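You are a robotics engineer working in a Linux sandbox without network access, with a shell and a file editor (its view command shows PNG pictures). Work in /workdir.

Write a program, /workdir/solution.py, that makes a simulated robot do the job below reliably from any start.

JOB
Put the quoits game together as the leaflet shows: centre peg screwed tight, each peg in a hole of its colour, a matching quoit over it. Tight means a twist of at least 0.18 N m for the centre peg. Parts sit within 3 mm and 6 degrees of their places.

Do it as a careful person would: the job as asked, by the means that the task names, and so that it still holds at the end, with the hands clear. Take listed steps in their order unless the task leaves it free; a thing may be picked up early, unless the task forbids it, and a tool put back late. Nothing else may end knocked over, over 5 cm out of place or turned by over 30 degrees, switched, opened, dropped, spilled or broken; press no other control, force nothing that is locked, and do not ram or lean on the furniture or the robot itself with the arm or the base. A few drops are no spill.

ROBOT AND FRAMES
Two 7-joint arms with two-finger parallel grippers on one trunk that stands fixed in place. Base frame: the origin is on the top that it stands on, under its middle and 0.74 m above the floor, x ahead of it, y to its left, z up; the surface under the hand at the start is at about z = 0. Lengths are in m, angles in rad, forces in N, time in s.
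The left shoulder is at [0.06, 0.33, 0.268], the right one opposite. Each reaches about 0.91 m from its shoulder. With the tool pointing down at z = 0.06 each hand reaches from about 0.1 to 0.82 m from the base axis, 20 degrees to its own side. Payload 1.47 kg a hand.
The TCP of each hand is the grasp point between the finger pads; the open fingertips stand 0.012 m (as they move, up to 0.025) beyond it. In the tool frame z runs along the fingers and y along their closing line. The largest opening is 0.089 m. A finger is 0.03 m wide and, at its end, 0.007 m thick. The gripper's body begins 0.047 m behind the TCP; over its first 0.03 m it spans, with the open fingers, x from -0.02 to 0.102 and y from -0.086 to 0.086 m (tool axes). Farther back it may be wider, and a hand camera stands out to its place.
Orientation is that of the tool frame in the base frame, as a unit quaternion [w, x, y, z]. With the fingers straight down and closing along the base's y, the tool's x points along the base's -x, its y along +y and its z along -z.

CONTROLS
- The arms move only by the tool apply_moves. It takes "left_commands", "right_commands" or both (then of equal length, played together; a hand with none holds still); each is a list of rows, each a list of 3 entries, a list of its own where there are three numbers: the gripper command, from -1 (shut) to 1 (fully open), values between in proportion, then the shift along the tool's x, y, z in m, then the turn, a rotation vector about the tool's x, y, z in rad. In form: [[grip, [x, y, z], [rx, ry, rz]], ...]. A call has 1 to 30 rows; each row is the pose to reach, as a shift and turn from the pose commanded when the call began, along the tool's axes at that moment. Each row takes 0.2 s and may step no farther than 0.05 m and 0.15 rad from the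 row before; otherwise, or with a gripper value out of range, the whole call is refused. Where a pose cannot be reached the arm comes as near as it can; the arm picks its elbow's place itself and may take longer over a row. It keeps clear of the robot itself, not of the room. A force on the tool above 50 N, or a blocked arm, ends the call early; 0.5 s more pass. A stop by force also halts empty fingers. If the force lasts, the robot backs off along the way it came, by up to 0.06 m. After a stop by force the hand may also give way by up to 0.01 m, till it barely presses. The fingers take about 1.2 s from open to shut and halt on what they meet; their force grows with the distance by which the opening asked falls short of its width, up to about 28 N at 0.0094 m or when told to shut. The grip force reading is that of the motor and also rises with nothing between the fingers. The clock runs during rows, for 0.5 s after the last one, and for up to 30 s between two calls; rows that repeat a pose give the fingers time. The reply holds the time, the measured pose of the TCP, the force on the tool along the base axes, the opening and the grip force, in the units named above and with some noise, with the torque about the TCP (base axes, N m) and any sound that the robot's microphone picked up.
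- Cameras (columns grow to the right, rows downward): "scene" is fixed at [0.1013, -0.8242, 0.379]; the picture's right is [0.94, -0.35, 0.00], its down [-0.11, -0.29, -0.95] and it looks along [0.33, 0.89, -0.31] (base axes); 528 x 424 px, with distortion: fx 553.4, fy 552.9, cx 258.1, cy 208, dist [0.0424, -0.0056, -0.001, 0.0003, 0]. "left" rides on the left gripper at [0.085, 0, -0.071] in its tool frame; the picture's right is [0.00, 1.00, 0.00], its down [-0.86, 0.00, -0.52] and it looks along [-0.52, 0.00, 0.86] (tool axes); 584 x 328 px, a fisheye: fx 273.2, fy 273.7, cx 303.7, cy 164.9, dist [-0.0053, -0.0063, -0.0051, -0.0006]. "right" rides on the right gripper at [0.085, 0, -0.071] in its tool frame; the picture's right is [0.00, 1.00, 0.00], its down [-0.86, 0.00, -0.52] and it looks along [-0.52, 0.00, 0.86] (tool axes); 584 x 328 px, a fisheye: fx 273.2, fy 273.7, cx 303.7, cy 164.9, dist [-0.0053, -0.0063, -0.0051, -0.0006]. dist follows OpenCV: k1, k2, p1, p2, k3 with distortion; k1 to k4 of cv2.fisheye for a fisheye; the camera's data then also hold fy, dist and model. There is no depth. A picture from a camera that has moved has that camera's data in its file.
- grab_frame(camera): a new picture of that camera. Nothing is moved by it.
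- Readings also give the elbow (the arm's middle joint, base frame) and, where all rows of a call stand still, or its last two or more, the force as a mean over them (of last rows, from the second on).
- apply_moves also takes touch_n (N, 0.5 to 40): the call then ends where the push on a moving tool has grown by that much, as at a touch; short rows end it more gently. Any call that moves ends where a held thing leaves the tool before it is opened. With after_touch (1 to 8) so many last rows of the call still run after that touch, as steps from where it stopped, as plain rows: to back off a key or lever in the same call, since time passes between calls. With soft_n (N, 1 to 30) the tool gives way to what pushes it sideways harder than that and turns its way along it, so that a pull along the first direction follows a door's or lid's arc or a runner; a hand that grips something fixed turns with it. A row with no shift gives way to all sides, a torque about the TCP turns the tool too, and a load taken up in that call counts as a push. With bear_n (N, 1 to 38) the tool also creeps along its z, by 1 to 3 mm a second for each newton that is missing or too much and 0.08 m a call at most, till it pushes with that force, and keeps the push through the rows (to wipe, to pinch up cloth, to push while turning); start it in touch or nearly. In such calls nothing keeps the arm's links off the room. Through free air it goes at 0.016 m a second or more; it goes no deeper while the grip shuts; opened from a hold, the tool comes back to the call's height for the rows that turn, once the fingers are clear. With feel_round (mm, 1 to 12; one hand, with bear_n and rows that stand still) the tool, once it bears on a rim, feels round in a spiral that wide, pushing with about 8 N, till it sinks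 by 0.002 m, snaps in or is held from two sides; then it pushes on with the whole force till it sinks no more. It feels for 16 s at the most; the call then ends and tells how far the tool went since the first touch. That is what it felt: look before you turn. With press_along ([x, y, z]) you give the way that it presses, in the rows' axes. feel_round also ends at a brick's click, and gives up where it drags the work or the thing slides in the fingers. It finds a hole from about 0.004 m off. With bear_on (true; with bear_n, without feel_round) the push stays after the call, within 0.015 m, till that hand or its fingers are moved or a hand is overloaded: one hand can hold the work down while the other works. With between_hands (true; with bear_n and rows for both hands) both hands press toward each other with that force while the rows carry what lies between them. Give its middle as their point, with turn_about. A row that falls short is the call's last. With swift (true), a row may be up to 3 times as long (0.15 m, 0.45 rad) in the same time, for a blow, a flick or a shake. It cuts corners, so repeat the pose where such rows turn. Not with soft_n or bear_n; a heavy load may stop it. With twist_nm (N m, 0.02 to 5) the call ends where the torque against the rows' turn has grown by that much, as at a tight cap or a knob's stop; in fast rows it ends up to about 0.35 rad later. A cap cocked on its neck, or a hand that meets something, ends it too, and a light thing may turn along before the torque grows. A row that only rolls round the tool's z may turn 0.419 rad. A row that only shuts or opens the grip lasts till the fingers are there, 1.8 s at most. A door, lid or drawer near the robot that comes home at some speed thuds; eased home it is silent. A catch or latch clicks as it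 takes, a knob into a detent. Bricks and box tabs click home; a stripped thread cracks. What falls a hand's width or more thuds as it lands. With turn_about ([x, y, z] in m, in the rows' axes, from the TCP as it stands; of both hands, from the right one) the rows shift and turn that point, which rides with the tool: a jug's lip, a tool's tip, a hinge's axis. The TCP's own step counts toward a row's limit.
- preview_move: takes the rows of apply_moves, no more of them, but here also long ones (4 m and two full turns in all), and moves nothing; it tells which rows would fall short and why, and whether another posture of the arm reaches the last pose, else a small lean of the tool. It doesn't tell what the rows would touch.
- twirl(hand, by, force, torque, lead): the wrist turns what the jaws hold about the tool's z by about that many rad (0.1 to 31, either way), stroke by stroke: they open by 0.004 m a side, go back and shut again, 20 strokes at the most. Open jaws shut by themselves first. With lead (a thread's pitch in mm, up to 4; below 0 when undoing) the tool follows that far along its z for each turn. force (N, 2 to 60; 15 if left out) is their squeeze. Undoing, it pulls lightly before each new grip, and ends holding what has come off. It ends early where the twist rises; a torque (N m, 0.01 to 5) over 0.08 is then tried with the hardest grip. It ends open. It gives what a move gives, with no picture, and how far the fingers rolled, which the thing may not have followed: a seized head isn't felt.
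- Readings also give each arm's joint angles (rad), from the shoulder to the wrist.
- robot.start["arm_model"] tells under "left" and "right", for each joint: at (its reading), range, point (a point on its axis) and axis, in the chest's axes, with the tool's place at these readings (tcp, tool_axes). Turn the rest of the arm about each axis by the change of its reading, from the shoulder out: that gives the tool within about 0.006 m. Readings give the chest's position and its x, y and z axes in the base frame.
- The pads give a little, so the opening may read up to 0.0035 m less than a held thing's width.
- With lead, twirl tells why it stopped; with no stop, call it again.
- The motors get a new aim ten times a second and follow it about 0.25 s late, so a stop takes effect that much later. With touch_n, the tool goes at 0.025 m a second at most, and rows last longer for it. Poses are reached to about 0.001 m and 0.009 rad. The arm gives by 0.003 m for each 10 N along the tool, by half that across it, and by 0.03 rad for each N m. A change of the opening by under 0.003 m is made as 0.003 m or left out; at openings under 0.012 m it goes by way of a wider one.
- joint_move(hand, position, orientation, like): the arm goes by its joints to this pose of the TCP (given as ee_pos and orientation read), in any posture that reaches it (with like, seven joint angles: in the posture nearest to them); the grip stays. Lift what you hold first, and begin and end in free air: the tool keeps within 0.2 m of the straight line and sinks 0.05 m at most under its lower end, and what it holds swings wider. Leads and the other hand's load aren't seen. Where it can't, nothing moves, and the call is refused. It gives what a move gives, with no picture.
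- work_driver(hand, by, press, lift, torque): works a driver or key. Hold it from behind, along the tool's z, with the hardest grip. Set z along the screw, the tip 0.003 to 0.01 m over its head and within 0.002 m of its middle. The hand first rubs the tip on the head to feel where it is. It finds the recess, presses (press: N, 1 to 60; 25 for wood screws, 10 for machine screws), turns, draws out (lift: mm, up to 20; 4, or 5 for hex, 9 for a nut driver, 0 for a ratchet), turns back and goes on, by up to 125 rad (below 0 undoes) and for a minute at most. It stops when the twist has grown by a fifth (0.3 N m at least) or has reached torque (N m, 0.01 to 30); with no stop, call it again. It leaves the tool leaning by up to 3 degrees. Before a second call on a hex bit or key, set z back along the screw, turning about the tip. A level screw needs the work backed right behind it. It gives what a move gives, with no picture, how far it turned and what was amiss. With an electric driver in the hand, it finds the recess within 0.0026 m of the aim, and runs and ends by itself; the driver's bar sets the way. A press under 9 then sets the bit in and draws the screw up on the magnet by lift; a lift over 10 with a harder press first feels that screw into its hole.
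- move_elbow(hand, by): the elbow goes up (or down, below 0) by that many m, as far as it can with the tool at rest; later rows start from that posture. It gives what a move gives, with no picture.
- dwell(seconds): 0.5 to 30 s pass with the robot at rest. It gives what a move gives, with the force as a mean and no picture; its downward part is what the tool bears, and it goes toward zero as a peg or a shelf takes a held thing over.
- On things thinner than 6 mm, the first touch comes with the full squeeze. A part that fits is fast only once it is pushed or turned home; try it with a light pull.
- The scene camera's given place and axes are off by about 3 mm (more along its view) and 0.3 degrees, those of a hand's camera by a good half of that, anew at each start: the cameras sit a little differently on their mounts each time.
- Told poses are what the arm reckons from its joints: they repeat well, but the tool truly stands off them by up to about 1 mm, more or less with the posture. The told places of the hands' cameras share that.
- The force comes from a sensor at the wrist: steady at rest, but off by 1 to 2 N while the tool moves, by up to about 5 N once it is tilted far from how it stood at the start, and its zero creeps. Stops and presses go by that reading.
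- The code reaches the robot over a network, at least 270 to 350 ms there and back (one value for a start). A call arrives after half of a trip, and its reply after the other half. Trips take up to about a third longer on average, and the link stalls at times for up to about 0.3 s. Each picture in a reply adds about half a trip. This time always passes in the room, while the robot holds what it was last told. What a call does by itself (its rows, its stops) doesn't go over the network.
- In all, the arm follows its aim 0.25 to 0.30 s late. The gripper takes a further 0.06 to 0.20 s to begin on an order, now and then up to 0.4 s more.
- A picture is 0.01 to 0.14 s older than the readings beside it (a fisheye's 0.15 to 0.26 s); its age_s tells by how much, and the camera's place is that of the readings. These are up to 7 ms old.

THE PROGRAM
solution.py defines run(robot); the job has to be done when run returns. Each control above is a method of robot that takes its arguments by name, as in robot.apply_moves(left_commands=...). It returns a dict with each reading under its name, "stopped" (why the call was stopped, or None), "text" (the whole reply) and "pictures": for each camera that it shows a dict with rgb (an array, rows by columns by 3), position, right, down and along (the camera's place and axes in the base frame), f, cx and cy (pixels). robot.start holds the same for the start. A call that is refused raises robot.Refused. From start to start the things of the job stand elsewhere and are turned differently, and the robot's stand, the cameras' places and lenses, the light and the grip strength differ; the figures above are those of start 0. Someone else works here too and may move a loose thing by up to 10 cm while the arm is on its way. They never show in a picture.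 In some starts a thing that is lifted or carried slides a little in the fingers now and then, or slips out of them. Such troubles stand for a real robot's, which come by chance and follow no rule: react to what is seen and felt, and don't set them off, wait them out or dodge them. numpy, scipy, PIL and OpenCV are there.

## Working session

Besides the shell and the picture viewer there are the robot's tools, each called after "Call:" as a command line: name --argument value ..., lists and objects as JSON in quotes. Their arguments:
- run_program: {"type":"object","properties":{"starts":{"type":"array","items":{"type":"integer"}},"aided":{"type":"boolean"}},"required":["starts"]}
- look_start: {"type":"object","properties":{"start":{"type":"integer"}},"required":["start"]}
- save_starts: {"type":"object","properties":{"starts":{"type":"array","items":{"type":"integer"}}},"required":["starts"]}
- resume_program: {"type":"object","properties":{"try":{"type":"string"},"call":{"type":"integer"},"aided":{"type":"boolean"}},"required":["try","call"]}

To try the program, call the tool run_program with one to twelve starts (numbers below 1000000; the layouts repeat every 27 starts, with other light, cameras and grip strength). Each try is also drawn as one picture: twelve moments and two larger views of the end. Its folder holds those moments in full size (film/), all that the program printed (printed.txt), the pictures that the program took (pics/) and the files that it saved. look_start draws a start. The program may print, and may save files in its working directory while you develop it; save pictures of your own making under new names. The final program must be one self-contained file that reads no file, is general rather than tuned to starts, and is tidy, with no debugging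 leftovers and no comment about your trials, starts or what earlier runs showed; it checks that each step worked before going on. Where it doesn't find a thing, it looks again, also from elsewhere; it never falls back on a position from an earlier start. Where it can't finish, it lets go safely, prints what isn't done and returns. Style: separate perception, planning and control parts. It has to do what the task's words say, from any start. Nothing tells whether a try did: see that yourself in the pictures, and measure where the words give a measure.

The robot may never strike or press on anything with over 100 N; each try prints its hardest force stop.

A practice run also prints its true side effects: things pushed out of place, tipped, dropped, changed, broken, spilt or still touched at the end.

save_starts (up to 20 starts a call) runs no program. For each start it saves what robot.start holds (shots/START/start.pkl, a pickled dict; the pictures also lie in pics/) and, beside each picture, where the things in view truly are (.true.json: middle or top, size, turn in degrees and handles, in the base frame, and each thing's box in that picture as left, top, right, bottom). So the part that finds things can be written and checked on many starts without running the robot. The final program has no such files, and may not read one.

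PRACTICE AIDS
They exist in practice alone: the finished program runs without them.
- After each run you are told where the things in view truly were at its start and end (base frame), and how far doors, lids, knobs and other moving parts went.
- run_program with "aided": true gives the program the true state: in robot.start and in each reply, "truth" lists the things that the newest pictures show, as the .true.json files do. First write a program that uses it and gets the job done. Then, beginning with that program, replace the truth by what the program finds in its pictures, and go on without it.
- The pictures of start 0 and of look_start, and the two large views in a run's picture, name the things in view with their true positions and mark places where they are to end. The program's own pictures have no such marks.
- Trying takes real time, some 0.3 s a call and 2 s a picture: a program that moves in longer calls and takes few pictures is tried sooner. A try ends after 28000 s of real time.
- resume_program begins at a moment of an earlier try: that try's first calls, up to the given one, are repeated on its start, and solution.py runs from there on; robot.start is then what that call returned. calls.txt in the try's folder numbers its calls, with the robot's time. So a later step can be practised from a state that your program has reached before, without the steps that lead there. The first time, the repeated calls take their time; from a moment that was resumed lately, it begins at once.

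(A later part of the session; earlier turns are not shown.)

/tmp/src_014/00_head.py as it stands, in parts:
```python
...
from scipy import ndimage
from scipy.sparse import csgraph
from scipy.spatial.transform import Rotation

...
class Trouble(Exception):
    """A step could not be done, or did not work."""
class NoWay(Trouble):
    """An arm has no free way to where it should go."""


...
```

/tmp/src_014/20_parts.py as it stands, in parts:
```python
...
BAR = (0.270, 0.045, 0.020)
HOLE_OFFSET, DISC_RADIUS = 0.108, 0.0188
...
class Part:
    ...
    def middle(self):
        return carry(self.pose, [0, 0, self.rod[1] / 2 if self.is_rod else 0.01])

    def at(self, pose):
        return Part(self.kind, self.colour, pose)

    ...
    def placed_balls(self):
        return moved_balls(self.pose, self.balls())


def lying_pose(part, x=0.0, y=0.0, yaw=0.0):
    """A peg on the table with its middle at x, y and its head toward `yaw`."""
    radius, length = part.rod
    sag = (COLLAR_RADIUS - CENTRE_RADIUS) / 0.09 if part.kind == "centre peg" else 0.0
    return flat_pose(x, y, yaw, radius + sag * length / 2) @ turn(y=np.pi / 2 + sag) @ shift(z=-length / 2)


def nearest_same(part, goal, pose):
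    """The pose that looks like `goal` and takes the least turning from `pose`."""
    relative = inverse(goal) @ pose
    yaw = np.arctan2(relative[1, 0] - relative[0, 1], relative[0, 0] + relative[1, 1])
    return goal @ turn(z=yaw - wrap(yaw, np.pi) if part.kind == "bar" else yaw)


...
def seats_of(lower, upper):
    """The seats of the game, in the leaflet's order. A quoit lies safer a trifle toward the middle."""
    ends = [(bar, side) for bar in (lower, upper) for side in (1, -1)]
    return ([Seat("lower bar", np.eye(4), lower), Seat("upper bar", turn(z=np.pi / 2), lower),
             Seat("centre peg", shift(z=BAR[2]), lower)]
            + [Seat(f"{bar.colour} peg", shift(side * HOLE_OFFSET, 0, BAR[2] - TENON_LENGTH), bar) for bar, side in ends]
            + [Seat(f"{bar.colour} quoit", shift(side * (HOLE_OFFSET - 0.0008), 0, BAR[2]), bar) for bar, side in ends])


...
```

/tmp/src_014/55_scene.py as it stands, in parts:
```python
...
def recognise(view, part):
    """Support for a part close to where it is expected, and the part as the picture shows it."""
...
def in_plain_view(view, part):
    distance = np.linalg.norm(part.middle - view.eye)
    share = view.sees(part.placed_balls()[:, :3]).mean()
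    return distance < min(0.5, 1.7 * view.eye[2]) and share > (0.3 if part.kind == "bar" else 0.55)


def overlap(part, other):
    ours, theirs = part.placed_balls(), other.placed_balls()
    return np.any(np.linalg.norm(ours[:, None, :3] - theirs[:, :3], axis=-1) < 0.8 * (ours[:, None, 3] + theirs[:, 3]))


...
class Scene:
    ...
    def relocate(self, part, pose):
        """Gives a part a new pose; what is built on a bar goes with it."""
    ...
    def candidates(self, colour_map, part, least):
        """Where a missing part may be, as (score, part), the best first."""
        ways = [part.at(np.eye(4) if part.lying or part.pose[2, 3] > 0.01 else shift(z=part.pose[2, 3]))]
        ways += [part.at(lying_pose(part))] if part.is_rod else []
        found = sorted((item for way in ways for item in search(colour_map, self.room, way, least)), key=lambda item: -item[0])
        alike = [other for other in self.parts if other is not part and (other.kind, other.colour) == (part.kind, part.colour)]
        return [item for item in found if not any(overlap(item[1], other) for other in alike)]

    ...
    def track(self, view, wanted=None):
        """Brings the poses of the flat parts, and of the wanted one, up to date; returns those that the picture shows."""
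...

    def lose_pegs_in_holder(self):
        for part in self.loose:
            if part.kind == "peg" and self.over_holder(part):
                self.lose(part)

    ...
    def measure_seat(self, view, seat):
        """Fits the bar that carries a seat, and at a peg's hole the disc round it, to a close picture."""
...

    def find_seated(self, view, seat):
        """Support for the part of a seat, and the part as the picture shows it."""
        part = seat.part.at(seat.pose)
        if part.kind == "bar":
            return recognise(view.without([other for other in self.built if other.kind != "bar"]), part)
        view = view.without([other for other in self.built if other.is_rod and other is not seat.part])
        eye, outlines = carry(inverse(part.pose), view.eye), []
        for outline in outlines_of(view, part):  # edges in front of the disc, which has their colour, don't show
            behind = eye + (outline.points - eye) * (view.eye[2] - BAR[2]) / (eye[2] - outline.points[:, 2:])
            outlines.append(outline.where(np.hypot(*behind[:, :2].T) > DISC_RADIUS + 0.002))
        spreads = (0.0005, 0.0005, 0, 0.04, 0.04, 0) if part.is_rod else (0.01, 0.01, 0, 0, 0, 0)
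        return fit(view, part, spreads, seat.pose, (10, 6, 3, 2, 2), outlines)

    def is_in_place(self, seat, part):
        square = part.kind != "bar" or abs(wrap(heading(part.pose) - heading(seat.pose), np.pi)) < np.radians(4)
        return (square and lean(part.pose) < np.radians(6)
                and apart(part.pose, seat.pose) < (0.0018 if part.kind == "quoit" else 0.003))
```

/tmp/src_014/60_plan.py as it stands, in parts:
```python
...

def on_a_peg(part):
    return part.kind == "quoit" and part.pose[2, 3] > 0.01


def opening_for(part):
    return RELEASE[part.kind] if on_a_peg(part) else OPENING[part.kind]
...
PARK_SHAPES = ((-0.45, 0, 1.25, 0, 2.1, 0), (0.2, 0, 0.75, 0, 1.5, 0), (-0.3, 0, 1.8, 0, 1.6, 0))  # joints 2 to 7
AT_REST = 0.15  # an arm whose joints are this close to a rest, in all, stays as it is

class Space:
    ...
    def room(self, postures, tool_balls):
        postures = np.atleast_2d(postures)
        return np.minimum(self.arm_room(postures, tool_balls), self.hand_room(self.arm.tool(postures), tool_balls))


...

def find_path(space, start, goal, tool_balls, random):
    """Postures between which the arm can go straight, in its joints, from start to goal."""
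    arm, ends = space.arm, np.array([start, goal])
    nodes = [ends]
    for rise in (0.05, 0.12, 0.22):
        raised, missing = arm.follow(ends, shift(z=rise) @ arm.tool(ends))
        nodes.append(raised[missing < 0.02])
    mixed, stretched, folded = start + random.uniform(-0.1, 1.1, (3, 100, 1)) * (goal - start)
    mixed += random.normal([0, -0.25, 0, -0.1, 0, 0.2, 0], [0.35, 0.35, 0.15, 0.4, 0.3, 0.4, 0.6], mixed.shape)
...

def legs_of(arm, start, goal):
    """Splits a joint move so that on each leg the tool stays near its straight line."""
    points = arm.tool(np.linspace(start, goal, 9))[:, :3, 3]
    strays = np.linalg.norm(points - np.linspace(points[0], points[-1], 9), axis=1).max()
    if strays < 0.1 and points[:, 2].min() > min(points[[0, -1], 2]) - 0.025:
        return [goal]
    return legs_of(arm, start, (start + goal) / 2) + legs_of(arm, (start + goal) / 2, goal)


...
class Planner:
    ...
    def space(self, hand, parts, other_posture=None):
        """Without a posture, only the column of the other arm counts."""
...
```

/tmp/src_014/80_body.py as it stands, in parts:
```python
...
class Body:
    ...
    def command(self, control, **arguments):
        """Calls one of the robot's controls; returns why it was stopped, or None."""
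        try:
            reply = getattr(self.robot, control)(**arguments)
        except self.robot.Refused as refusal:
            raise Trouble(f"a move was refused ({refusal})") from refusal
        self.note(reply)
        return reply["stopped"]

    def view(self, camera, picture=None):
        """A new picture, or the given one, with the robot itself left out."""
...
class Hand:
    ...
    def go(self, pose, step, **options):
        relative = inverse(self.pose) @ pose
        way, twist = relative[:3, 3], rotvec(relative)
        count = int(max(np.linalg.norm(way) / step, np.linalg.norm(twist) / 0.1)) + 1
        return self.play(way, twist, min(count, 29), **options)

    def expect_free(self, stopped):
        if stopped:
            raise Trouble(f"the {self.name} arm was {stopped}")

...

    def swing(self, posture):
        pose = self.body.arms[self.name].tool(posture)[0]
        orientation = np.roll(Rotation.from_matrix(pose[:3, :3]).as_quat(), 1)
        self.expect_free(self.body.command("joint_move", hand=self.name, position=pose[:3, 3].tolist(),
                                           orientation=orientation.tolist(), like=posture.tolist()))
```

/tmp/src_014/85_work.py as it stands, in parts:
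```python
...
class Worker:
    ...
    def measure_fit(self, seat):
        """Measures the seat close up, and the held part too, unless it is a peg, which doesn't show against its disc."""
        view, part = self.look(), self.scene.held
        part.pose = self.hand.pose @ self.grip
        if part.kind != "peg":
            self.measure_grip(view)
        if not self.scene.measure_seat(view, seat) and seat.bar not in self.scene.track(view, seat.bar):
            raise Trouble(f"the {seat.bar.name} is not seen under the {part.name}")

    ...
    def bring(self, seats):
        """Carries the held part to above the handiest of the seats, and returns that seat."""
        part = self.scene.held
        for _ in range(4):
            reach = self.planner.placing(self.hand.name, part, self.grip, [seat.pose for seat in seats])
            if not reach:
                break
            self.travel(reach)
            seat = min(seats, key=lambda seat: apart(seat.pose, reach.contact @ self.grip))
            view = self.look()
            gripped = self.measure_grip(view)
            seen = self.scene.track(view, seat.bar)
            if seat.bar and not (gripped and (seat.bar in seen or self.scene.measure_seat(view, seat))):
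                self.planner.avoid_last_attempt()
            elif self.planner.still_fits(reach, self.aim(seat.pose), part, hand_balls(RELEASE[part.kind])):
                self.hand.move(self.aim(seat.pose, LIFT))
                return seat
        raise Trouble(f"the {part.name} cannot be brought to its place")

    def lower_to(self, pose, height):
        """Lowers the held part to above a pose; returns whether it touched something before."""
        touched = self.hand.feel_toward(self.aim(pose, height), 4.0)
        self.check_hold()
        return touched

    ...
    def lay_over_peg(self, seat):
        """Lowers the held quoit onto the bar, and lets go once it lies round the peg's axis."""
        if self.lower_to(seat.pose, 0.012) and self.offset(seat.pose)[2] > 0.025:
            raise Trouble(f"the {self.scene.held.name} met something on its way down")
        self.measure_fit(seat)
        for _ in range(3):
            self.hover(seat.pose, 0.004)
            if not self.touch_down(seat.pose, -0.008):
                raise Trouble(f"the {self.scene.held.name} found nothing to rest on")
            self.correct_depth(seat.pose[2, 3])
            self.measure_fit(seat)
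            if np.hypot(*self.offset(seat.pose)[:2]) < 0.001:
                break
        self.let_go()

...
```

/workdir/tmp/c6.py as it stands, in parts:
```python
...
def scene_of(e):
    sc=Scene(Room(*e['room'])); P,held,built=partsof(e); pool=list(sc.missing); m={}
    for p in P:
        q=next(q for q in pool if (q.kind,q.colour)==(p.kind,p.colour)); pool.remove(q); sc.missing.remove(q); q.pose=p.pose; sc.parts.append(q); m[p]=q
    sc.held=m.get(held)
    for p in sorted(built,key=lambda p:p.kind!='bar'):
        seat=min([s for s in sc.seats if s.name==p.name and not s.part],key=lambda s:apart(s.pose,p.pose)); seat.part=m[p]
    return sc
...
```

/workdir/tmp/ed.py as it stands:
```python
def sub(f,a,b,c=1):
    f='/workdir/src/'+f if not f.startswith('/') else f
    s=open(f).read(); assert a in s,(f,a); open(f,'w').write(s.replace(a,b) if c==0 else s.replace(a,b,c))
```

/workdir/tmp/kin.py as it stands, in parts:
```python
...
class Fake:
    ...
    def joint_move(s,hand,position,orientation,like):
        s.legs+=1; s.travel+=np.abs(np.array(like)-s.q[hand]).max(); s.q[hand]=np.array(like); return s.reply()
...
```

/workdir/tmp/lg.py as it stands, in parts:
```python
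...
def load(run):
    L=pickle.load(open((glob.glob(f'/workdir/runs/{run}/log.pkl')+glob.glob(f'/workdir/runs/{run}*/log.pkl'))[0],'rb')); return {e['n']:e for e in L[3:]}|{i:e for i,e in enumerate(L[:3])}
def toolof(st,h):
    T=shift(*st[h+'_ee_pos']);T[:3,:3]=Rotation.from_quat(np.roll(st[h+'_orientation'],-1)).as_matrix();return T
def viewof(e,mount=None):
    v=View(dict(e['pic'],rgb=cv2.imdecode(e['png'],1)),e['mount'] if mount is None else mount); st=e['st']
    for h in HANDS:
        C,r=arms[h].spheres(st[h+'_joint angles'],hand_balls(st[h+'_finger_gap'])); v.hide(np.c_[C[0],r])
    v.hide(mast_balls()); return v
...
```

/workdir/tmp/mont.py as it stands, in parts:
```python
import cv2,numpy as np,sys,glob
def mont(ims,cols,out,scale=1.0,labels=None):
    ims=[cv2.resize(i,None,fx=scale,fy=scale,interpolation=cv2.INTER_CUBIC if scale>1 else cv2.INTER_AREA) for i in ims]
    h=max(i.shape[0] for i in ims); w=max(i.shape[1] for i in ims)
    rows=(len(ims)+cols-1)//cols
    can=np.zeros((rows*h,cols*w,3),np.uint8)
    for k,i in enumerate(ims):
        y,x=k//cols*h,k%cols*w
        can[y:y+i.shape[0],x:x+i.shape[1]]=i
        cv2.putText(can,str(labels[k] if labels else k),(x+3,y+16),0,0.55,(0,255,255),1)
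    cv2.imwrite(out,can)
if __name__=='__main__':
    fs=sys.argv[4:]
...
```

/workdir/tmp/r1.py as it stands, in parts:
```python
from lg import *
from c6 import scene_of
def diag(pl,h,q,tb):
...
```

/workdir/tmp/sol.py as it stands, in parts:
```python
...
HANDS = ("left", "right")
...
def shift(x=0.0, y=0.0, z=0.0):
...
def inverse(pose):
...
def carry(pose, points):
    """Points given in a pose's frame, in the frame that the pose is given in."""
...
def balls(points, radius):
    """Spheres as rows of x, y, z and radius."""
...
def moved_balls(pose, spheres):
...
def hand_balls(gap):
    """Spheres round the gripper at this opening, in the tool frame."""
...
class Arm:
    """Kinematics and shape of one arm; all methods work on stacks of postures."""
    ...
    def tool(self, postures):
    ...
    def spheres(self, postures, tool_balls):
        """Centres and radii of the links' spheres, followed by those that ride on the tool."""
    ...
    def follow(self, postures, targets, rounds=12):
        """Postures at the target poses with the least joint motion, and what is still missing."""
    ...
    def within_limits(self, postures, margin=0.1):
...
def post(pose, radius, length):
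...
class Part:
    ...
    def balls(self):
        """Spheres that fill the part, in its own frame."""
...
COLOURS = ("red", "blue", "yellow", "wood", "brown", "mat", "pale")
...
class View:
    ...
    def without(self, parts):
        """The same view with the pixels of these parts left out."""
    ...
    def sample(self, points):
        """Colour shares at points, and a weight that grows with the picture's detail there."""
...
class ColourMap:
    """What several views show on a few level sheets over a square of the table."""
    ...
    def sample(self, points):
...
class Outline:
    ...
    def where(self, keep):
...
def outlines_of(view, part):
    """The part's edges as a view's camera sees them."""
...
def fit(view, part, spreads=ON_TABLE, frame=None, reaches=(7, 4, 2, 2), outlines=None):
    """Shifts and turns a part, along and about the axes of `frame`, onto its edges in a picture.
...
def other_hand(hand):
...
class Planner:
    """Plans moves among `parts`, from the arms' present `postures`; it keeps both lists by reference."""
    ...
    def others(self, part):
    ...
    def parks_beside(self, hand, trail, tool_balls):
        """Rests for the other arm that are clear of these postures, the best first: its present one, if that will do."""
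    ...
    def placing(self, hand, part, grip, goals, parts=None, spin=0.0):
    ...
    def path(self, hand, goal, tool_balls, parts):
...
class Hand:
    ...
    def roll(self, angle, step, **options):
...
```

```bash
cd /workdir/tmp && cat > r2.py <<'E'
from lg import *
from c6 import scene_of
exec(open('r1.py').read().split('for run')[0])
for run,n,h,name,n2 in (('014_start16',23,'left','centre peg',24),('014_start21',66,'left','blue quoit',67),('014_start21',70,'left','blue quoit',71),('014_start2',52,'right','red quoit',53)):
    L=load(run); e=L[n]; sc=scene_of(e); post={k:np.array(e['st'][k+'_joint angles']) for k in HANDS}
    pl=Planner(arms,sc.room,sc.parts,post); tool=toolof(e['st'],h)
    part=min([p for p in sc.parts if p.name==name],key=lambda p:np.linalg.norm(p.middle-tool[:3,3])); grip=L[n2]['grip']
    goals=[shift(.175,.025)] if 'centre' in name else [s.pose for s in sc.seats if s.name==name and not s.part]
    r=pl.placing(h,part,grip,goals); tb=np.vstack([hand_balls(.014),moved_balls(grip,part.balls())])
    parks=pl.parks_beside(h,r.trail,r.tool_balls); print(run,n,'park',parks[0].round(2),post[other_hand(h)].round(2))
    post[other_hand(h)]=parks[0]
    legs=pl.path(h,r.posture,tb,pl.others(part)); q=post[h]; print('  from',q.round(2),diag(pl,h,q,tb))
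    for leg in legs:
        print('  leg ',leg.round(2),diag(pl,h,leg,tb)); 
        D=[diag(pl,h,x,tb) for x in np.linspace(q,leg,15)]; print('       min',min(d['mast'] for d in D),min(d['other'] for d in D),min(d['own'] for d in D),min(d['tcp'][2] for d in D)); q=leg
E
python3 r2.py; sed -n 344,350p ../runs/014_start21/calls.txt;  sed -n 255,260p ../runs/014_start2/calls.txt; ls ../runs/014_start2
```

```text
014_start16 23 park [-1.92  0.2   0.    0.75  0.    1.5   0.  ] [-1.92  0.2  -0.01  0.75  0.    1.5  -0.  ]
  from [ 1.92  0.58 -0.82  1.81  0.07  1.65  2.64] {'mast': (87, 3), 'other': (111, 6), 'own': 230, 'tcp': [0.233, -0.005, 0.136]}
  leg  [ 1.15  0.31 -0.    1.84  0.07  1.81  0.09] {'mast': (85, 7), 'other': (165, 6), 'own': 229, 'tcp': [0.184, 0.01, 0.185]}
       min (85, 7) (111, 6) 229 0.132
014_start21 66 park [-1.58  0.2   0.    0.75  0.    1.5   0.  ] [-1.48  0.19 -0.14  0.77  0.04  1.48 -0.02]
  from [ 0.81  0.88  0.37  1.18  0.27  1.79 -2.42] {'mast': (154, 7), 'other': (92, 7), 'own': 261, 'tcp': [0.212, -0.163, 0.136]}
  leg  [ 1.43  0.41 -0.19  1.52  0.04  1.95  0.23] {'mast': (130, 7), 'other': (66, 6), 'own': 249, 'tcp': [0.179, -0.056, 0.237]}
       min (107, 7) (32, 7) 249 0.136
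  leg  [ 1.89  0.22 -0.37  2.13 -0.57  1.43  2.5 ] {'mast': (71, 6), 'other': (89, 6), 'own': 211, 'tcp': [0.213, -0.018, 0.155]}
       min (71, 6) (51, 6) 211 0.155
014_start21 70 park [-1.58  0.2   0.    0.75  0.    1.5   0.  ] [-2.    0.2  -0.15  0.74  0.05  1.5  -0.02]
  from [ 0.89  0.75  0.41  1.41  0.13  1.82 -2.64] {'mast': (65, 7), 'other': (64, 7), 'own': 254, 'tcp': [0.157, -0.108, 0.135]}
  leg  [ 1.45  0.38 -0.18  1.57 -0.    1.97  0.18] {'mast': (127, 7), 'other': (63, 6), 'own': 247, 'tcp': [0.173, -0.04, 0.238]}
       min (63, 7) (48, 6) 247 0.135
  leg  [ 1.89  0.23 -0.37  2.13 -0.58  1.44  2.5 ] {'mast': (70, 6), 'other': (88, 6), 'own': 211, 'tcp': [0.213, -0.018, 0.156]}
       min (70, 6) (53, 6) 211 0.156
014_start2 52 park [-1.58  0.2   0.    0.75  0.    1.5   0.  ] [-1.81  0.2  -0.16  0.76  0.05  1.5  -0.02]
  from [ 0.87  0.64  0.43  1.61  0.34  1.58 -2.44] {'mast': (31, 7), 'other': (45, 7), 'own': 242, 'tcp': [0.097, 0.133, 0.135]}
  leg  [ 1.19  0.07 -0.11  1.79 -0.33  1.49 -0.12] {'mast': (221, 3), 'other': (206, 7), 'own': 236, 'tcp': [0.34, 0.034, 0.291]}
       min (31, 7) (45, 7) 236 0.135
  leg  [ 1.54  0.29  0.01  2.03 -0.76  1.4   2.43] {'mast': (81, 6), 'other': (63, 6), 'own': 221, 'tcp': [0.223, 0.077, 0.155]}
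       min (81, 6) (63, 6) 221 0.155
344 723.9 s apply_moves
345 726.1 s apply_moves
346 728.1 s joint_move
347 732.7 s joint_move
348 735.8 s joint_move
349 740.4 s joint_move
350 740.8 s grab_frame
255 527.4 s apply_moves
256 529.5 s apply_moves
257 530.8 s joint_move
258 534.0 s joint_move
259 539.4 s joint_move
260 539.7 s grab_frame
calls.txt
film
film.png
log.pkl
pics
printed.txt
solution.py
```

```bash
cd /workdir && cp solution.py /tmp/sol014.py && cp tmp/sol.py solution.py && cat >> solution.py <<'E'

def run(robot):
    np.set_printoptions(suppress=True, linewidth=200, legacy='1.25')
    arms={h:Arm(robot.start,h) for h in HANDS}; h='left'; q0=np.array(robot.start[h+'_joint angles']); cur=[q0]
    def jm(q,label,like=True):
        T=arms[h].tool(q)[0]; o=np.roll(Rotation.from_matrix(T[:3,:3]).as_quat(),1)
        try:
            r=robot.joint_move(hand=h,position=T[:3,3].tolist(),orientation=o.tolist(),**(dict(like=list(map(float,q))) if like else {}))
            cur[0]=np.array(r[h+'_joint angles']); print(label,'ok',cur[0].round(2),(cur[0]-q).round(2),r['stopped'],r['text'][:200].replace('\n',' ') if label=='t' else ''); return True
        except robot.Refused as e: print(label,'REFUSED',q.round(2),T[:3,3].round(3),e); return False
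    g=np.array([1.15,0.31,0,1.84,0.07,1.81,0.09]); print(q0)
    if jm(g,'full'): jm(q0,'back')
    if jm(g,'nolike',False): jm(q0,'back')
    for s in (.1,.25,.5,.75,.9):
        if jm(q0+s*(g-q0),'part %.2f'%s): jm(q0,'back')
    for s in (.25,.5,.75,1): jm(q0+s*(g-q0),'chain %.2f'%s)
    jm(q0,'full back')
E
```

```text
(no output)
```

Call:
resume_program --try "014_start16" --call 100 --aided true

```text
start 16: the program ran to its end; ended at 257 s after 17 calls; force stops 0; side effects: quoit post is still touched; picture: runs/015_start16/film.png
truly, at the start (base frame, m): lower bar middle [0.193, 0.368, 0.016], turned 144.0 degrees; upper bar middle [0.374, 0.166, 0.01], turned 61.0 degrees; blue peg middle [0.025, 0.167, 0.055], turned 35.0 degrees; blue quoit middle [0.496, 0.404, 0.007], turned -43.0 degrees; red peg middle [0.066, 0.196, 0.055], turned 35.0 degrees; red quoit middle [0.599, 0.559, 0.007], turned -3.0 degrees; red peg middle [0.107, 0.225, 0.055], turned 35.0 degrees; red quoit middle [0.288, 0.536, 0.007], turned 29.0 degrees; blue peg middle [0.147, 0.254, 0.055], turned 35.0 degrees; blue quoit middle [0.473, 0.633, 0.007], turned -40.0 degrees; centre peg middle [0.233, 0.016, 0.014], turned -87.0 degrees
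truly, at the end (base frame, m): lower bar middle [0.349, 0.124, 0.016], turned 165.0 degrees; upper bar middle [0.349, 0.124, 0.01], turned 75.0 degrees; blue peg middle [0.025, 0.167, 0.055], turned 35.0 degrees; blue quoit middle [0.496, 0.404, 0.007], turned -43.0 degrees; red peg middle [0.066, 0.196, 0.055], turned 35.0 degrees; red quoit middle [0.599, 0.559, 0.007], turned -3.0 degrees; red peg middle [0.107, 0.225, 0.055], turned 35.0 degrees; red quoit middle [0.288, 0.536, 0.007], turned 29.0 degrees; blue peg middle [0.147, 0.254, 0.055], turned 35.0 degrees; blue quoit middle [0.473, 0.633, 0.007], turned -40.0 degrees; centre peg middle [0.174, 0.027, 0.164], turned -60.0 degrees; peg holder middle [0.086, 0.21, 0.011], turned 35.0 degrees
[ 1.916  0.571 -0.813  1.815  0.07   1.642  2.639]
full REFUSED [1.15 0.31 0.   1.84 0.07 1.81 0.09] [0.183 0.012 0.185] it found no way there; nothing moved
nolike ok [ 0.27  0.53  1.04  1.83 -0.18  1.84  0.42] [-0.88  0.22  1.04 -0.01 -0.26  0.03  0.32] None 
back ok [ 1.89  0.55 -0.78  1.82  0.05  1.64  2.65] [-0.03 -0.02  0.04  0.   -0.02 -0.    0.01] None 
part 0.10 ok [ 1.82  0.53 -0.7   1.82  0.06  1.66  2.4 ] [-0.02 -0.01  0.03  0.   -0.01 -0.    0.01] None 
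back ok [ 1.88  0.55 -0.76  1.82  0.04  1.64  2.66] [-0.04 -0.02  0.05  0.   -0.03 -0.    0.02] None 
part 0.25 ok [ 1.72  0.5  -0.6   1.83  0.07  1.68  2.01] [-0.01 -0.01  0.01  0.   -0.   -0.    0.01] None 
back ok [ 1.89  0.55 -0.78  1.82  0.05  1.64  2.66] [-0.02 -0.02  0.03  0.   -0.02 -0.    0.02] None 
part 0.50 ok [ 1.51  0.44 -0.38  1.83  0.06  1.73  1.37] [-0.02 -0.    0.02 -0.   -0.01  0.    0.01] None 
back ok [ 1.89  0.56 -0.78  1.81  0.05  1.64  2.66] [-0.03 -0.01  0.04 -0.   -0.02  0.    0.02] None 
part 0.75 ok [ 1.32  0.38 -0.18  1.83  0.06  1.77  0.73] [-0.02  0.    0.03 -0.   -0.01  0.    0.  ] None 
back ok [ 1.88  0.55 -0.77  1.81  0.05  1.64  2.66] [-0.03 -0.02  0.04 -0.   -0.02 -0.    0.02] None 
part 0.90 REFUSED [ 1.23  0.34 -0.08  1.84  0.07  1.79  0.34] [0.186 0.011 0.174] it found no way there; nothing moved
chain 0.25 ok [ 1.72  0.51 -0.61  1.82  0.07  1.69  2.  ] [-0.01  0.    0.   -0.01  0.    0.01 -0.  ] None 
chain 0.50 ok [ 1.56  0.44 -0.43  1.83  0.08  1.72  1.36] [ 0.02 -0.   -0.02  0.    0.   -0.   -0.  ] None 
chain 0.75 ok [ 1.31  0.37 -0.17  1.84  0.06  1.76  0.74] [-0.03 -0.01  0.03  0.01 -0.01 -0.01  0.01] None 
chain 1.00 ok [1.13 0.31 0.02 1.84 0.07 1.81 0.1 ] [-0.02 -0.    0.02  0.   -0.   -0.    0.01] None 
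full back REFUSED [ 1.92  0.57 -0.81  1.82  0.07  1.64  2.64] [ 0.235 -0.006  0.136] it found no way there; nothing moved
```

```bash
cd /workdir/tmp && python3 lg.py 014_start2 56,57,50,51,77,78 2 640
```

```text
(no output)
```

View /workdir/tmp/a.jpg

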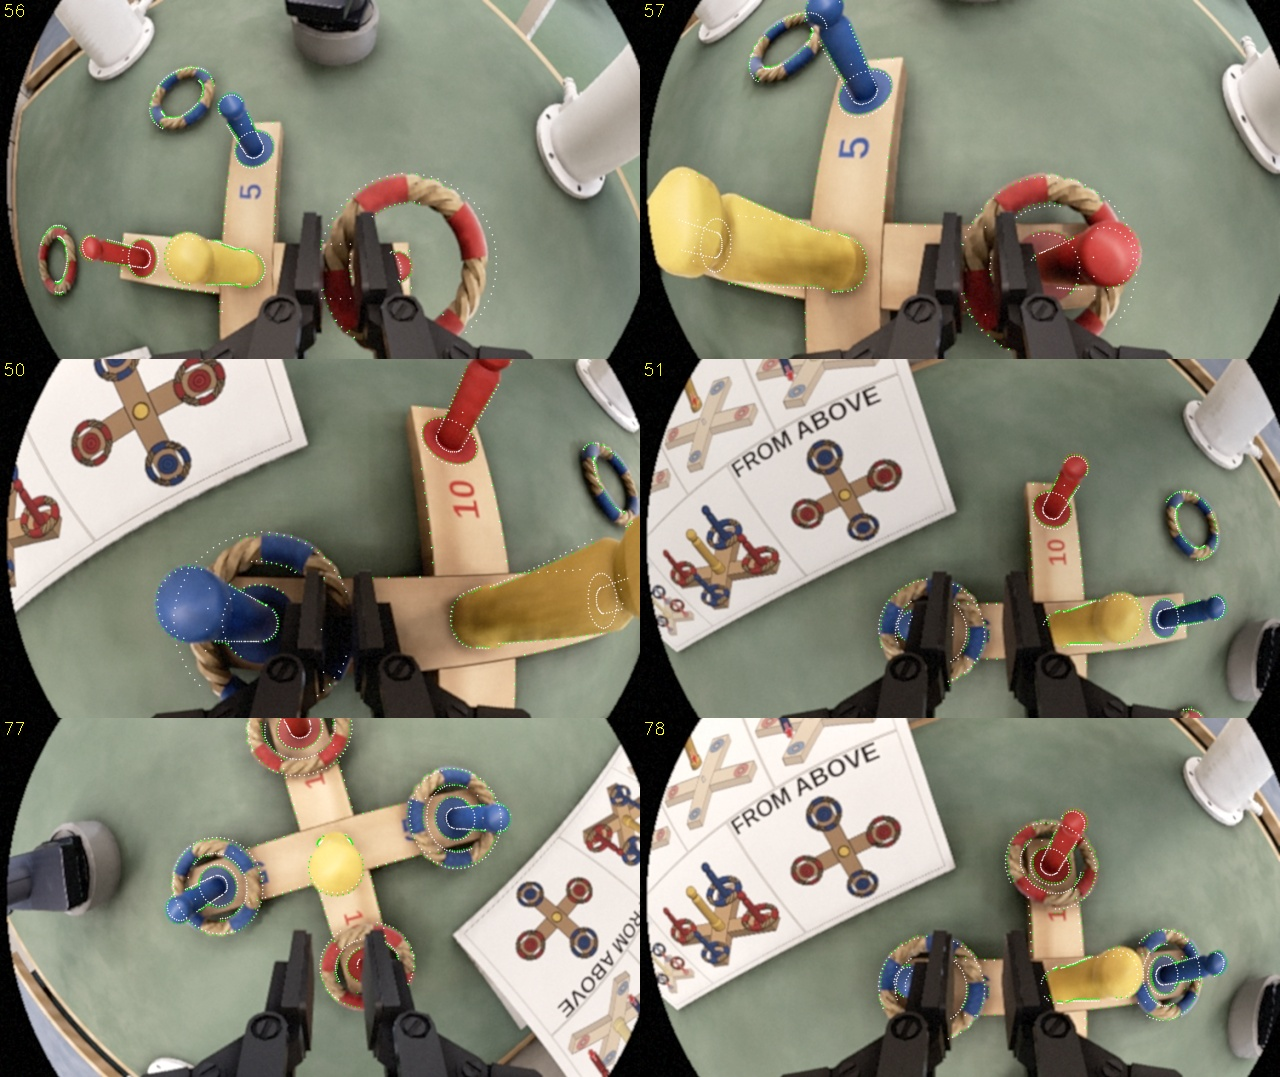

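```bash
cd /workdir/tmp && cat ed.py && python3 - <<'E'
from ed import sub
import re
p='../src/60_plan.py'; s=open(p).read()
a=s.index('def find_path('); b=s.index('def legs_of(')
new='''def waypoints(arm, ends, random):
    """Postures to try on the way between two others: these two raised, then ever more unlike ones."""
    for rise in (0.12, 0.22, 0.05):
        raised, missing = arm.follow(ends, shift(z=rise) @ arm.tool(ends))
        yield from raised[missing < 0.02]
    for spread in np.linspace(0.5, 2.0, 1500):
        posture = ends[0] + random.uniform(-0.1, 1.1) * (ends[1] - ends[0])
        posture += spread * random.normal([0, -0.25, 0, -0.1, 0, 0.2, 0], [0.3, 0.35, 0.15, 0.4, 0.3, 0.4, 0.5])
        if random.uniform(0.6, 2.4) < spread:
            posture[1:6] = random.normal([-0.5, 0, 1.6, 0, 1.5], [0.3, 0.3, 0.6, 0.6, 0.5])
        yield posture


def find_path(space, start, goal, tool_balls, random):
    """Postures between which the arm can go straight, in its joints, from start to goal.

    Trees of free routes grow from both ends until they meet. Close to the ends less clearance will do.
    """
    arm, ends = space.arm, np.array([start, goal])
    end_room = np.minimum(space.room(ends, tool_balls) - 0.002, 0.02)
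    end_balls = arm.spheres(ends, tool_balls)[0]

    def advance(a, b):
        """How far the straight way is free, as a share."""
        count = int(np.abs(b - a) @ LEVERS / 0.025) + 2
        for first in range(0, count, 20):
            postures = np.linspace(a, b, count)[first:first + 20]
            from_ends = np.linalg.norm(arm.spheres(postures, tool_balls)[0][:, None] - end_balls, axis=-1).max(axis=-1)
            needed = np.minimum(np.min(end_room + 0.12 * np.maximum(from_ends - 0.03, 0), axis=1), 0.02)
            blocked = np.flatnonzero(space.room(postures, tool_balls) <= needed)
            if len(blocked):
                return max(first + blocked[0] - 3, 0) / count
        return 1.0

    def grow(tree, target):
        route = tree[np.argmin(np.linalg.norm((np.array([route[-1] for route in tree]) - target) * LEVERS, axis=1))]
        share = advance(route[-1], target)
        if share:
            tree.append(route + [route[-1] + share * (target - route[-1])])
        return share

    def straightened(route):
        last = next(k for k in reversed(range(len(route))) if k == 1 or advance(route[0], route[k]) == 1)
        return [route[last]] + (straightened(route[last:]) if last < len(route) - 1 else [])

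    if advance(start, goal) == 1:
        return [goal]
    trees = [[start]], [[goal]]
    for k, target in enumerate(waypoints(arm, ends, random)):
        if arm.within_limits(target) and grow(trees[k % 2], target) and grow(trees[1 - k % 2], trees[k % 2][-1][-1]) == 1:
            return straightened(trees[0][-1] + trees[1][-1][-2::-1])
    return None


'''
s=s[:a]+new+s[b:]
s=s.replace("AT_REST = 0.15","LEVERS = np.array([0.8, 0.8, 0.5, 0.6, 0.3, 0.35, 0.2])  # how far the arm may move for each radian of a joint\nAT_REST = 0.15")
open(p,'w').write(s)
sub('00_head.py','from scipy.sparse import csgraph\n','') if False else None
E
grep -n csgraph ../src/*; sed -i '/from scipy.sparse import csgraph/d' ../src/00_head.py; cd ..; ./build.sh; (python3 tmp/kin.py 5 21 2 > /tmp/k_a.txt 2>&1 &  python3 tmp/kin.py 10 16 9 > /tmp/k_b.txt 2>&1; wait); cut -c1-260 /tmp/k_a.txt /tmp/k_b.txt
```

```text
def sub(f,a,b,c=1):
    f='/workdir/src/'+f if not f.startswith('/') else f
    s=open(f).read(); assert a in s,(f,a); open(f,'w').write(s.replace(a,b) if c==0 else s.replace(a,b,c))
../src/00_head.py:19:from scipy.sparse import csgraph
5 cpu 24 legs 54 travel 58 parks [78, 25] site [0.52 0.6 ] lb:l0* ub:l0 cp:l45* cp:l0 bp:l0 rp:l0 rp:l0 bp:l0 rq:l50 bq:l50 bq:l50 rq:l50 ok
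21 cpu 17 legs 70 travel 65 parks [78, 78] site [0.3  0.02] rq:r50* ub:r0 cp:l45* cp:l0 bp:l0 bp:r0 rp:l0 rp:l0 rq:r50 bq:r50 rq:r50 bq:l50 ok
2 cpu 15 legs 68 travel 70 parks [78, 25] site [0.27 0.02] lb:r0* ub:l0 cp:r45* cp:l0 bp:l0 rp:l0 bp:l0 rp:l0 bq:r50 rq:r50 rq:r50 bq:l50 ok
10 cpu 24 legs 64 travel 65 parks [78, 21] site [ 0.22 -0.03] lb:r0* ub:l22 cp:l45* cp:l0 bp:l0 rp:l0 rp:l0 bp:l0 rq:r50 bq:r50 bq:l50 rq:l50 ok
16 cpu 21 legs 67 travel 61 parks [53, 78] site [0.35 0.15] ub:r22* lb:r22* ub:r22 cp:l45* cp:l0 bp:r0 rp:r18 bp:r18 rp:r18 rq:l50 bq:l50 rq:l50 bq:l50 ok
9 cpu 18 legs 65 travel 68 parks [78, 25] site [ 0.32 -0.02] lb:l0* ub:l22 cp:l45* cp:l0 bp:l0 rp:l0 rp:l0 bp:l0 bq:l50 rq:l50 rq:r50 bq:r50 ok
```

```bash
cd /workdir/tmp && python3 - <<'E'
from ed import sub
# refusal
sub('00_head.py','''    """An arm has no free way to where it should go."""
''','''    """An arm has no free way to where it should go, or the robot refuses it."""
''')
sub('80_body.py','raise Trouble(f"a move was refused ({refusal})") from refusal','raise NoWay(f"a move was refused ({refusal})") from refusal')
sub('80_body.py','''    def swing(self, posture):
        pose = self.body.arms[self.name].tool(posture)[0]
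        orientation = np.roll(Rotation.from_matrix(pose[:3, :3]).as_quat(), 1)
        self.expect_free(self.body.command("joint_move", hand=self.name, position=pose[:3, 3].tolist(),
                                           orientation=orientation.tolist(), like=posture.tolist()))''','''    def swing(self, posture, splits=3):
        """Goes straight in the joints to a posture; in shorter legs if the robot won't go there in one."""
        pose = self.body.arms[self.name].tool(posture)[0]
        orientation = np.roll(Rotation.from_matrix(pose[:3, :3]).as_quat(), 1)
        try:
            self.expect_free(self.body.command("joint_move", hand=self.name, position=pose[:3, 3].tolist(),
                                               orientation=orientation.tolist(), like=posture.tolist()))
        except NoWay:
            if not splits:
                raise
            self.swing((self.posture + posture) / 2, splits - 1)
            self.swing(posture, splits - 1)''')
# seats
sub('20_parts.py','''"""The seats of the game, in the leaflet's order. A quoit lies safer a trifle toward the middle."""''','''"""The seats of the game, in the leaflet's order."""''')
sub('20_parts.py','shift(side * (HOLE_OFFSET - 0.0008), 0, BAR[2])','shift(side * HOLE_OFFSET, 0, BAR[2])')
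sub('85_work.py','''        """Lowers the held quoit onto the bar, and lets go once it lies round the peg's axis."""
        if self.lower_to(seat.pose, 0.012)''','''        """Lowers the held quoit onto the bar, and lets go once it lies round the peg's axis."""
        seat = replace(seat, local=shift(-0.0004 * np.sign(seat.local[0, 3])) @ seat.local)  # safe from the bar's end
        if self.lower_to(seat.pose, 0.012)''')
sub('55_scene.py','(0.0018 if part.kind == "quoit" else 0.003))','(0.0023 if part.kind == "quoit" else 0.003))')
# tracking
sub('55_scene.py','''def overlap(part, other):''','''def presence(view, parts):
    """The share of the parts' places that shows their colours; None if too little of them is in view."""
    shares, weight = view.sample(np.vstack([part.placed_balls()[:, :3] for part in parts]))
    colours = {part.colour for part in parts} | {"wood" for part in parts if not part.is_rod}
    if np.mean(weight > 0) > 0.2:
        return shares[weight > 0][:, [COLOURS.index(colour) for colour in colours]].max(axis=1).mean()
    return None


def overlap(part, other):''')
E
sed -n '/    def track/,/    def lose_pegs/p' ../src/55_scene.py | head -5; cat > p1.py <<'E'
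from lg import *
from c6 import scene_of,terr,short
import collections
R=collections.defaultdict(list)
for run in ('014_start21','014_start2','014_start9','014_start16'):
    L=load(run)
    for n,e in L.items():
        if not e['parts'] or (run=='014_start16' and n>72): continue
        v=viewof(e); sc=scene_of(e); v=v.without([sc.held] if sc.held else [])
        if len(sc.built)>1:
            p=presence(v,sc.built)
            if p is not None and np.linalg.norm(sc.lower.middle-v.eye)<.5:
                R['cross'].append((round(p,2),run[4:],n))
                for d in (.02,.05): 
                    q=presence(v,[b.at(shift(d*.7,d*.7)@b.pose) for b in sc.built])
                    if q is not None: R['cross+%.2f'%d].append((round(q,2),run[4:],n))
        for p in sc.loose+[sc.holder]:
            if p in sc.parts and in_plain_view(v,p):
                s=presence(v,[p]); R[p.kind].append((round(s,2),run[4:],n))
for k,v in R.items():
    v.sort(); print(k,len(v),np.percentile([x[0] for x in v],[0,2,10,50,90,100]).round(2),v[:4])
E
cd ..; ./build.sh; cd tmp; python3 p1.py
```

```text
    def track(self, view, wanted=None):
        """Brings the poses of the flat parts, and of the wanted one, up to date; returns those that the picture shows."""
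        view = view.without([self.held] if self.held else [])
        bare = view.without([part for part in self.built if part.kind != "bar"])
        seen = []
quoit 210 [0.16 0.66 0.88 0.96 1.   1.  ] [(0.16, 'start21', 77), (0.22, 'start21', 76), (0.46, 'start21', 63), (0.5, 'start21', 64)]
bar 16 [0.8  0.81 0.86 0.97 1.   1.  ] [(0.8, 'start16', 15), (0.84, 'start16', 9), (0.88, 'start2', 12), (0.93, 'start16', 12)]
centre peg 22 [0.67 0.78 1.   1.   1.   1.  ] [(0.67, 'start21', 13), (0.94, 'start16', 10), (1.0, 'start16', 9), (1.0, 'start16', 11)]
peg 101 [0.   0.23 0.84 1.   1.   1.  ] [(0.0, 'start21', 24), (0.08, 'start21', 21), (0.23, 'start21', 22), (0.44, 'start21', 20)]
holder 64 [0.47 0.61 0.71 0.95 1.   1.  ] [(0.47, 'start2', 31), (0.61, 'start16', 13), (0.61, 'start21', 24), (0.61, 'start21', 25)]
cross 226 [0.36 0.88 0.93 0.97 0.99 1.  ] [(0.36, 'start9', 55), (0.69, 'start2', 67), (0.76, 'start9', 54), (0.79, 'start16', 26)]
cross+0.02 224 [0.33 0.55 0.67 0.77 0.89 0.99] [(0.33, 'start9', 55), (0.46, 'start2', 37), (0.54, 'start9', 41), (0.55, 'start16', 45)]
cross+0.05 219 [0.21 0.25 0.35 0.52 0.65 0.78] [(0.21, 'start2', 51), (0.22, 'start2', 36), (0.22, 'start2', 48), (0.22, 'start2', 50)]
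```

```bash
cd /workdir/tmp && python3 - <<'E'
from ed import sub
s=open('../src/55_scene.py').read()
a=s.index('    def track(self'); b=s.index('    def lose_pegs_in_holder')
s=s[:a]+'''    def track(self, view, wanted=None):
        """Brings the poses of the flat parts, and of the wanted one, up to date; returns those that the picture shows."""
        view = view.without([self.held] if self.held else [])
        bare = view.without([part for part in self.built if part.kind != "bar"])
        seen = []
        for part in sorted(self.parts, key=lambda part: part is wanted):
            own = bare if part in self.built else view
            passed_over = part is self.held or part.kind != "bar" and (part in self.built or part.is_rod and not part.lying)
            if part not in self.parts or part is not wanted and (passed_over or not in_plain_view(own, part)):
                continue
            support, found = self.find_on_cross(view, part, part) if on_the_cross(part) else recognise(own, part)
            if support < 0.5:
                support, found = self.find_moved(view, part, 0.85 if part is wanted else 0.6)
            if support >= 0.5:
                if part is self.holder and np.abs(nearest_same(part, found.pose, part.pose) - part.pose).max() > 0.15:
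                    self.lose_pegs_in_holder()
                self.relocate(part, found.pose)
                seen.append(part)
        return seen

    def find_moved(self, view, part, doubt):
        """Like `recognise`, for a part that somebody may have moved, with all that is built on it.

        It has to show less than `doubt` at its old place, and clearly more at the new one.
        """
        whole = self.built if part in self.built else [part]
        before = presence(view, whole)
        if before is None or before > doubt:
            return 0.0, part
        view = view.without([other for other in self.parts if other.colour == part.colour and other.kind != "bar" and other not in whole])
        for _, candidate in self.candidates(ColourMap([view], part.middle, 0.28, 0.003), part, 0.3):
            support, found = recognise(view, candidate)
            move = found.pose @ inverse(part.pose)
            after = presence(view, [other.at(move @ other.pose) for other in whole]) or 0.0
            if support > 0.6 and after > max(before + 0.15, 0.7) and np.linalg.norm(found.middle - part.middle) < 0.2:
                return support, found
        return 0.0, part

'''+s[b:]
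a=s.index('    def find_seated('); b=s.index('    def is_in_place')
s=s[:a]+'''    def sees_seat(self, view, seat):
        """Measures a seat as well as the picture allows; returns whether it shows the seat's bar, or the cross."""
        return (self.measure_seat(view, seat) or seat.bar in self.track(view, seat.bar)
                or len(self.built) > 2 and (presence(view.without([self.held] if self.held else []), self.built) or 0.0) > 0.8)

    def find_on_cross(self, view, part, expected):
        """Support for a peg or quoit close to where it is expected on the cross, and the part as the picture shows it."""
        view = view.without([other for other in self.built if other.is_rod and other is not part])
        eye, outlines = carry(inverse(expected.pose), view.eye), []
        for outline in outlines_of(view, expected):  # edges in front of the disc, which has their colour, don't show
            behind = eye + (outline.points - eye) * (view.eye[2] - BAR[2]) / (eye[2] - outline.points[:, 2:])
            outlines.append(outline.where(np.hypot(*behind[:, :2].T) > DISC_RADIUS + 0.002))
        spreads = (0.0005, 0.0005, 0, 0.04, 0.04, 0) if part.is_rod else (0.01, 0.01, 0, 0, 0, 0)
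        return fit(view, expected, spreads, expected.pose, (10, 6, 3, 2, 2), outlines)

    def find_seated(self, view, seat):
        """Support for the part of a seat, and the part as the picture shows it."""
        expected = seat.part.at(seat.pose)
        if expected.kind == "bar":
            return recognise(view.without([other for other in self.built if other.kind != "bar"]), expected)
        return self.find_on_cross(view, seat.part, expected)

'''+s[b:]
s=s.replace('''        ways += [part.at(lying_pose(part))] if part.is_rod else []
''','''        ways += [part.at(lying_pose(part))] if part.is_rod else []
''')
open('../src/55_scene.py','w').write(s)
sub('60_plan.py','''def on_a_peg(part):
    return part.kind == "quoit" and part.pose[2, 3] > 0.01


''','')
sub('60_plan.py','on_a_peg','on_the_cross',0)
sub('20_parts.py','''def lying_pose(''','''def on_the_cross(part):
    """Whether this is a quoit that lies on the bars, not on the table."""
    return part.kind == "quoit" and part.pose[2, 3] > 0.01


def lying_pose(''')
sub('85_work.py','''        if not self.scene.measure_seat(view, seat) and seat.bar not in self.scene.track(view, seat.bar):''','''        if not self.scene.sees_seat(view, seat):''')
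sub('85_work.py','''            seen = self.scene.track(view, seat.bar)
            if seat.bar and not (gripped and (seat.bar in seen or self.scene.measure_seat(view, seat))):''','''            self.scene.track(view)
            if seat.bar and not (self.scene.sees_seat(view, seat) and gripped):''')
E
sed -n '/    def candidates/,/    def take_stock/p' ../src/55_scene.py
```

```text
    def candidates(self, colour_map, part, least):
        """Where a missing part may be, as (score, part), the best first."""
        ways = [part.at(np.eye(4) if part.lying or part.pose[2, 3] > 0.01 else shift(z=part.pose[2, 3]))]
        ways += [part.at(lying_pose(part))] if part.is_rod else []
        found = sorted((item for way in ways for item in search(colour_map, self.room, way, least)), key=lambda item: -item[0])
        alike = [other for other in self.parts if other is not part and (other.kind, other.colour) == (part.kind, part.colour)]
        return [item for item in found if not any(overlap(item[1], other) for other in alike)]

    def take_stock(self, views):
```

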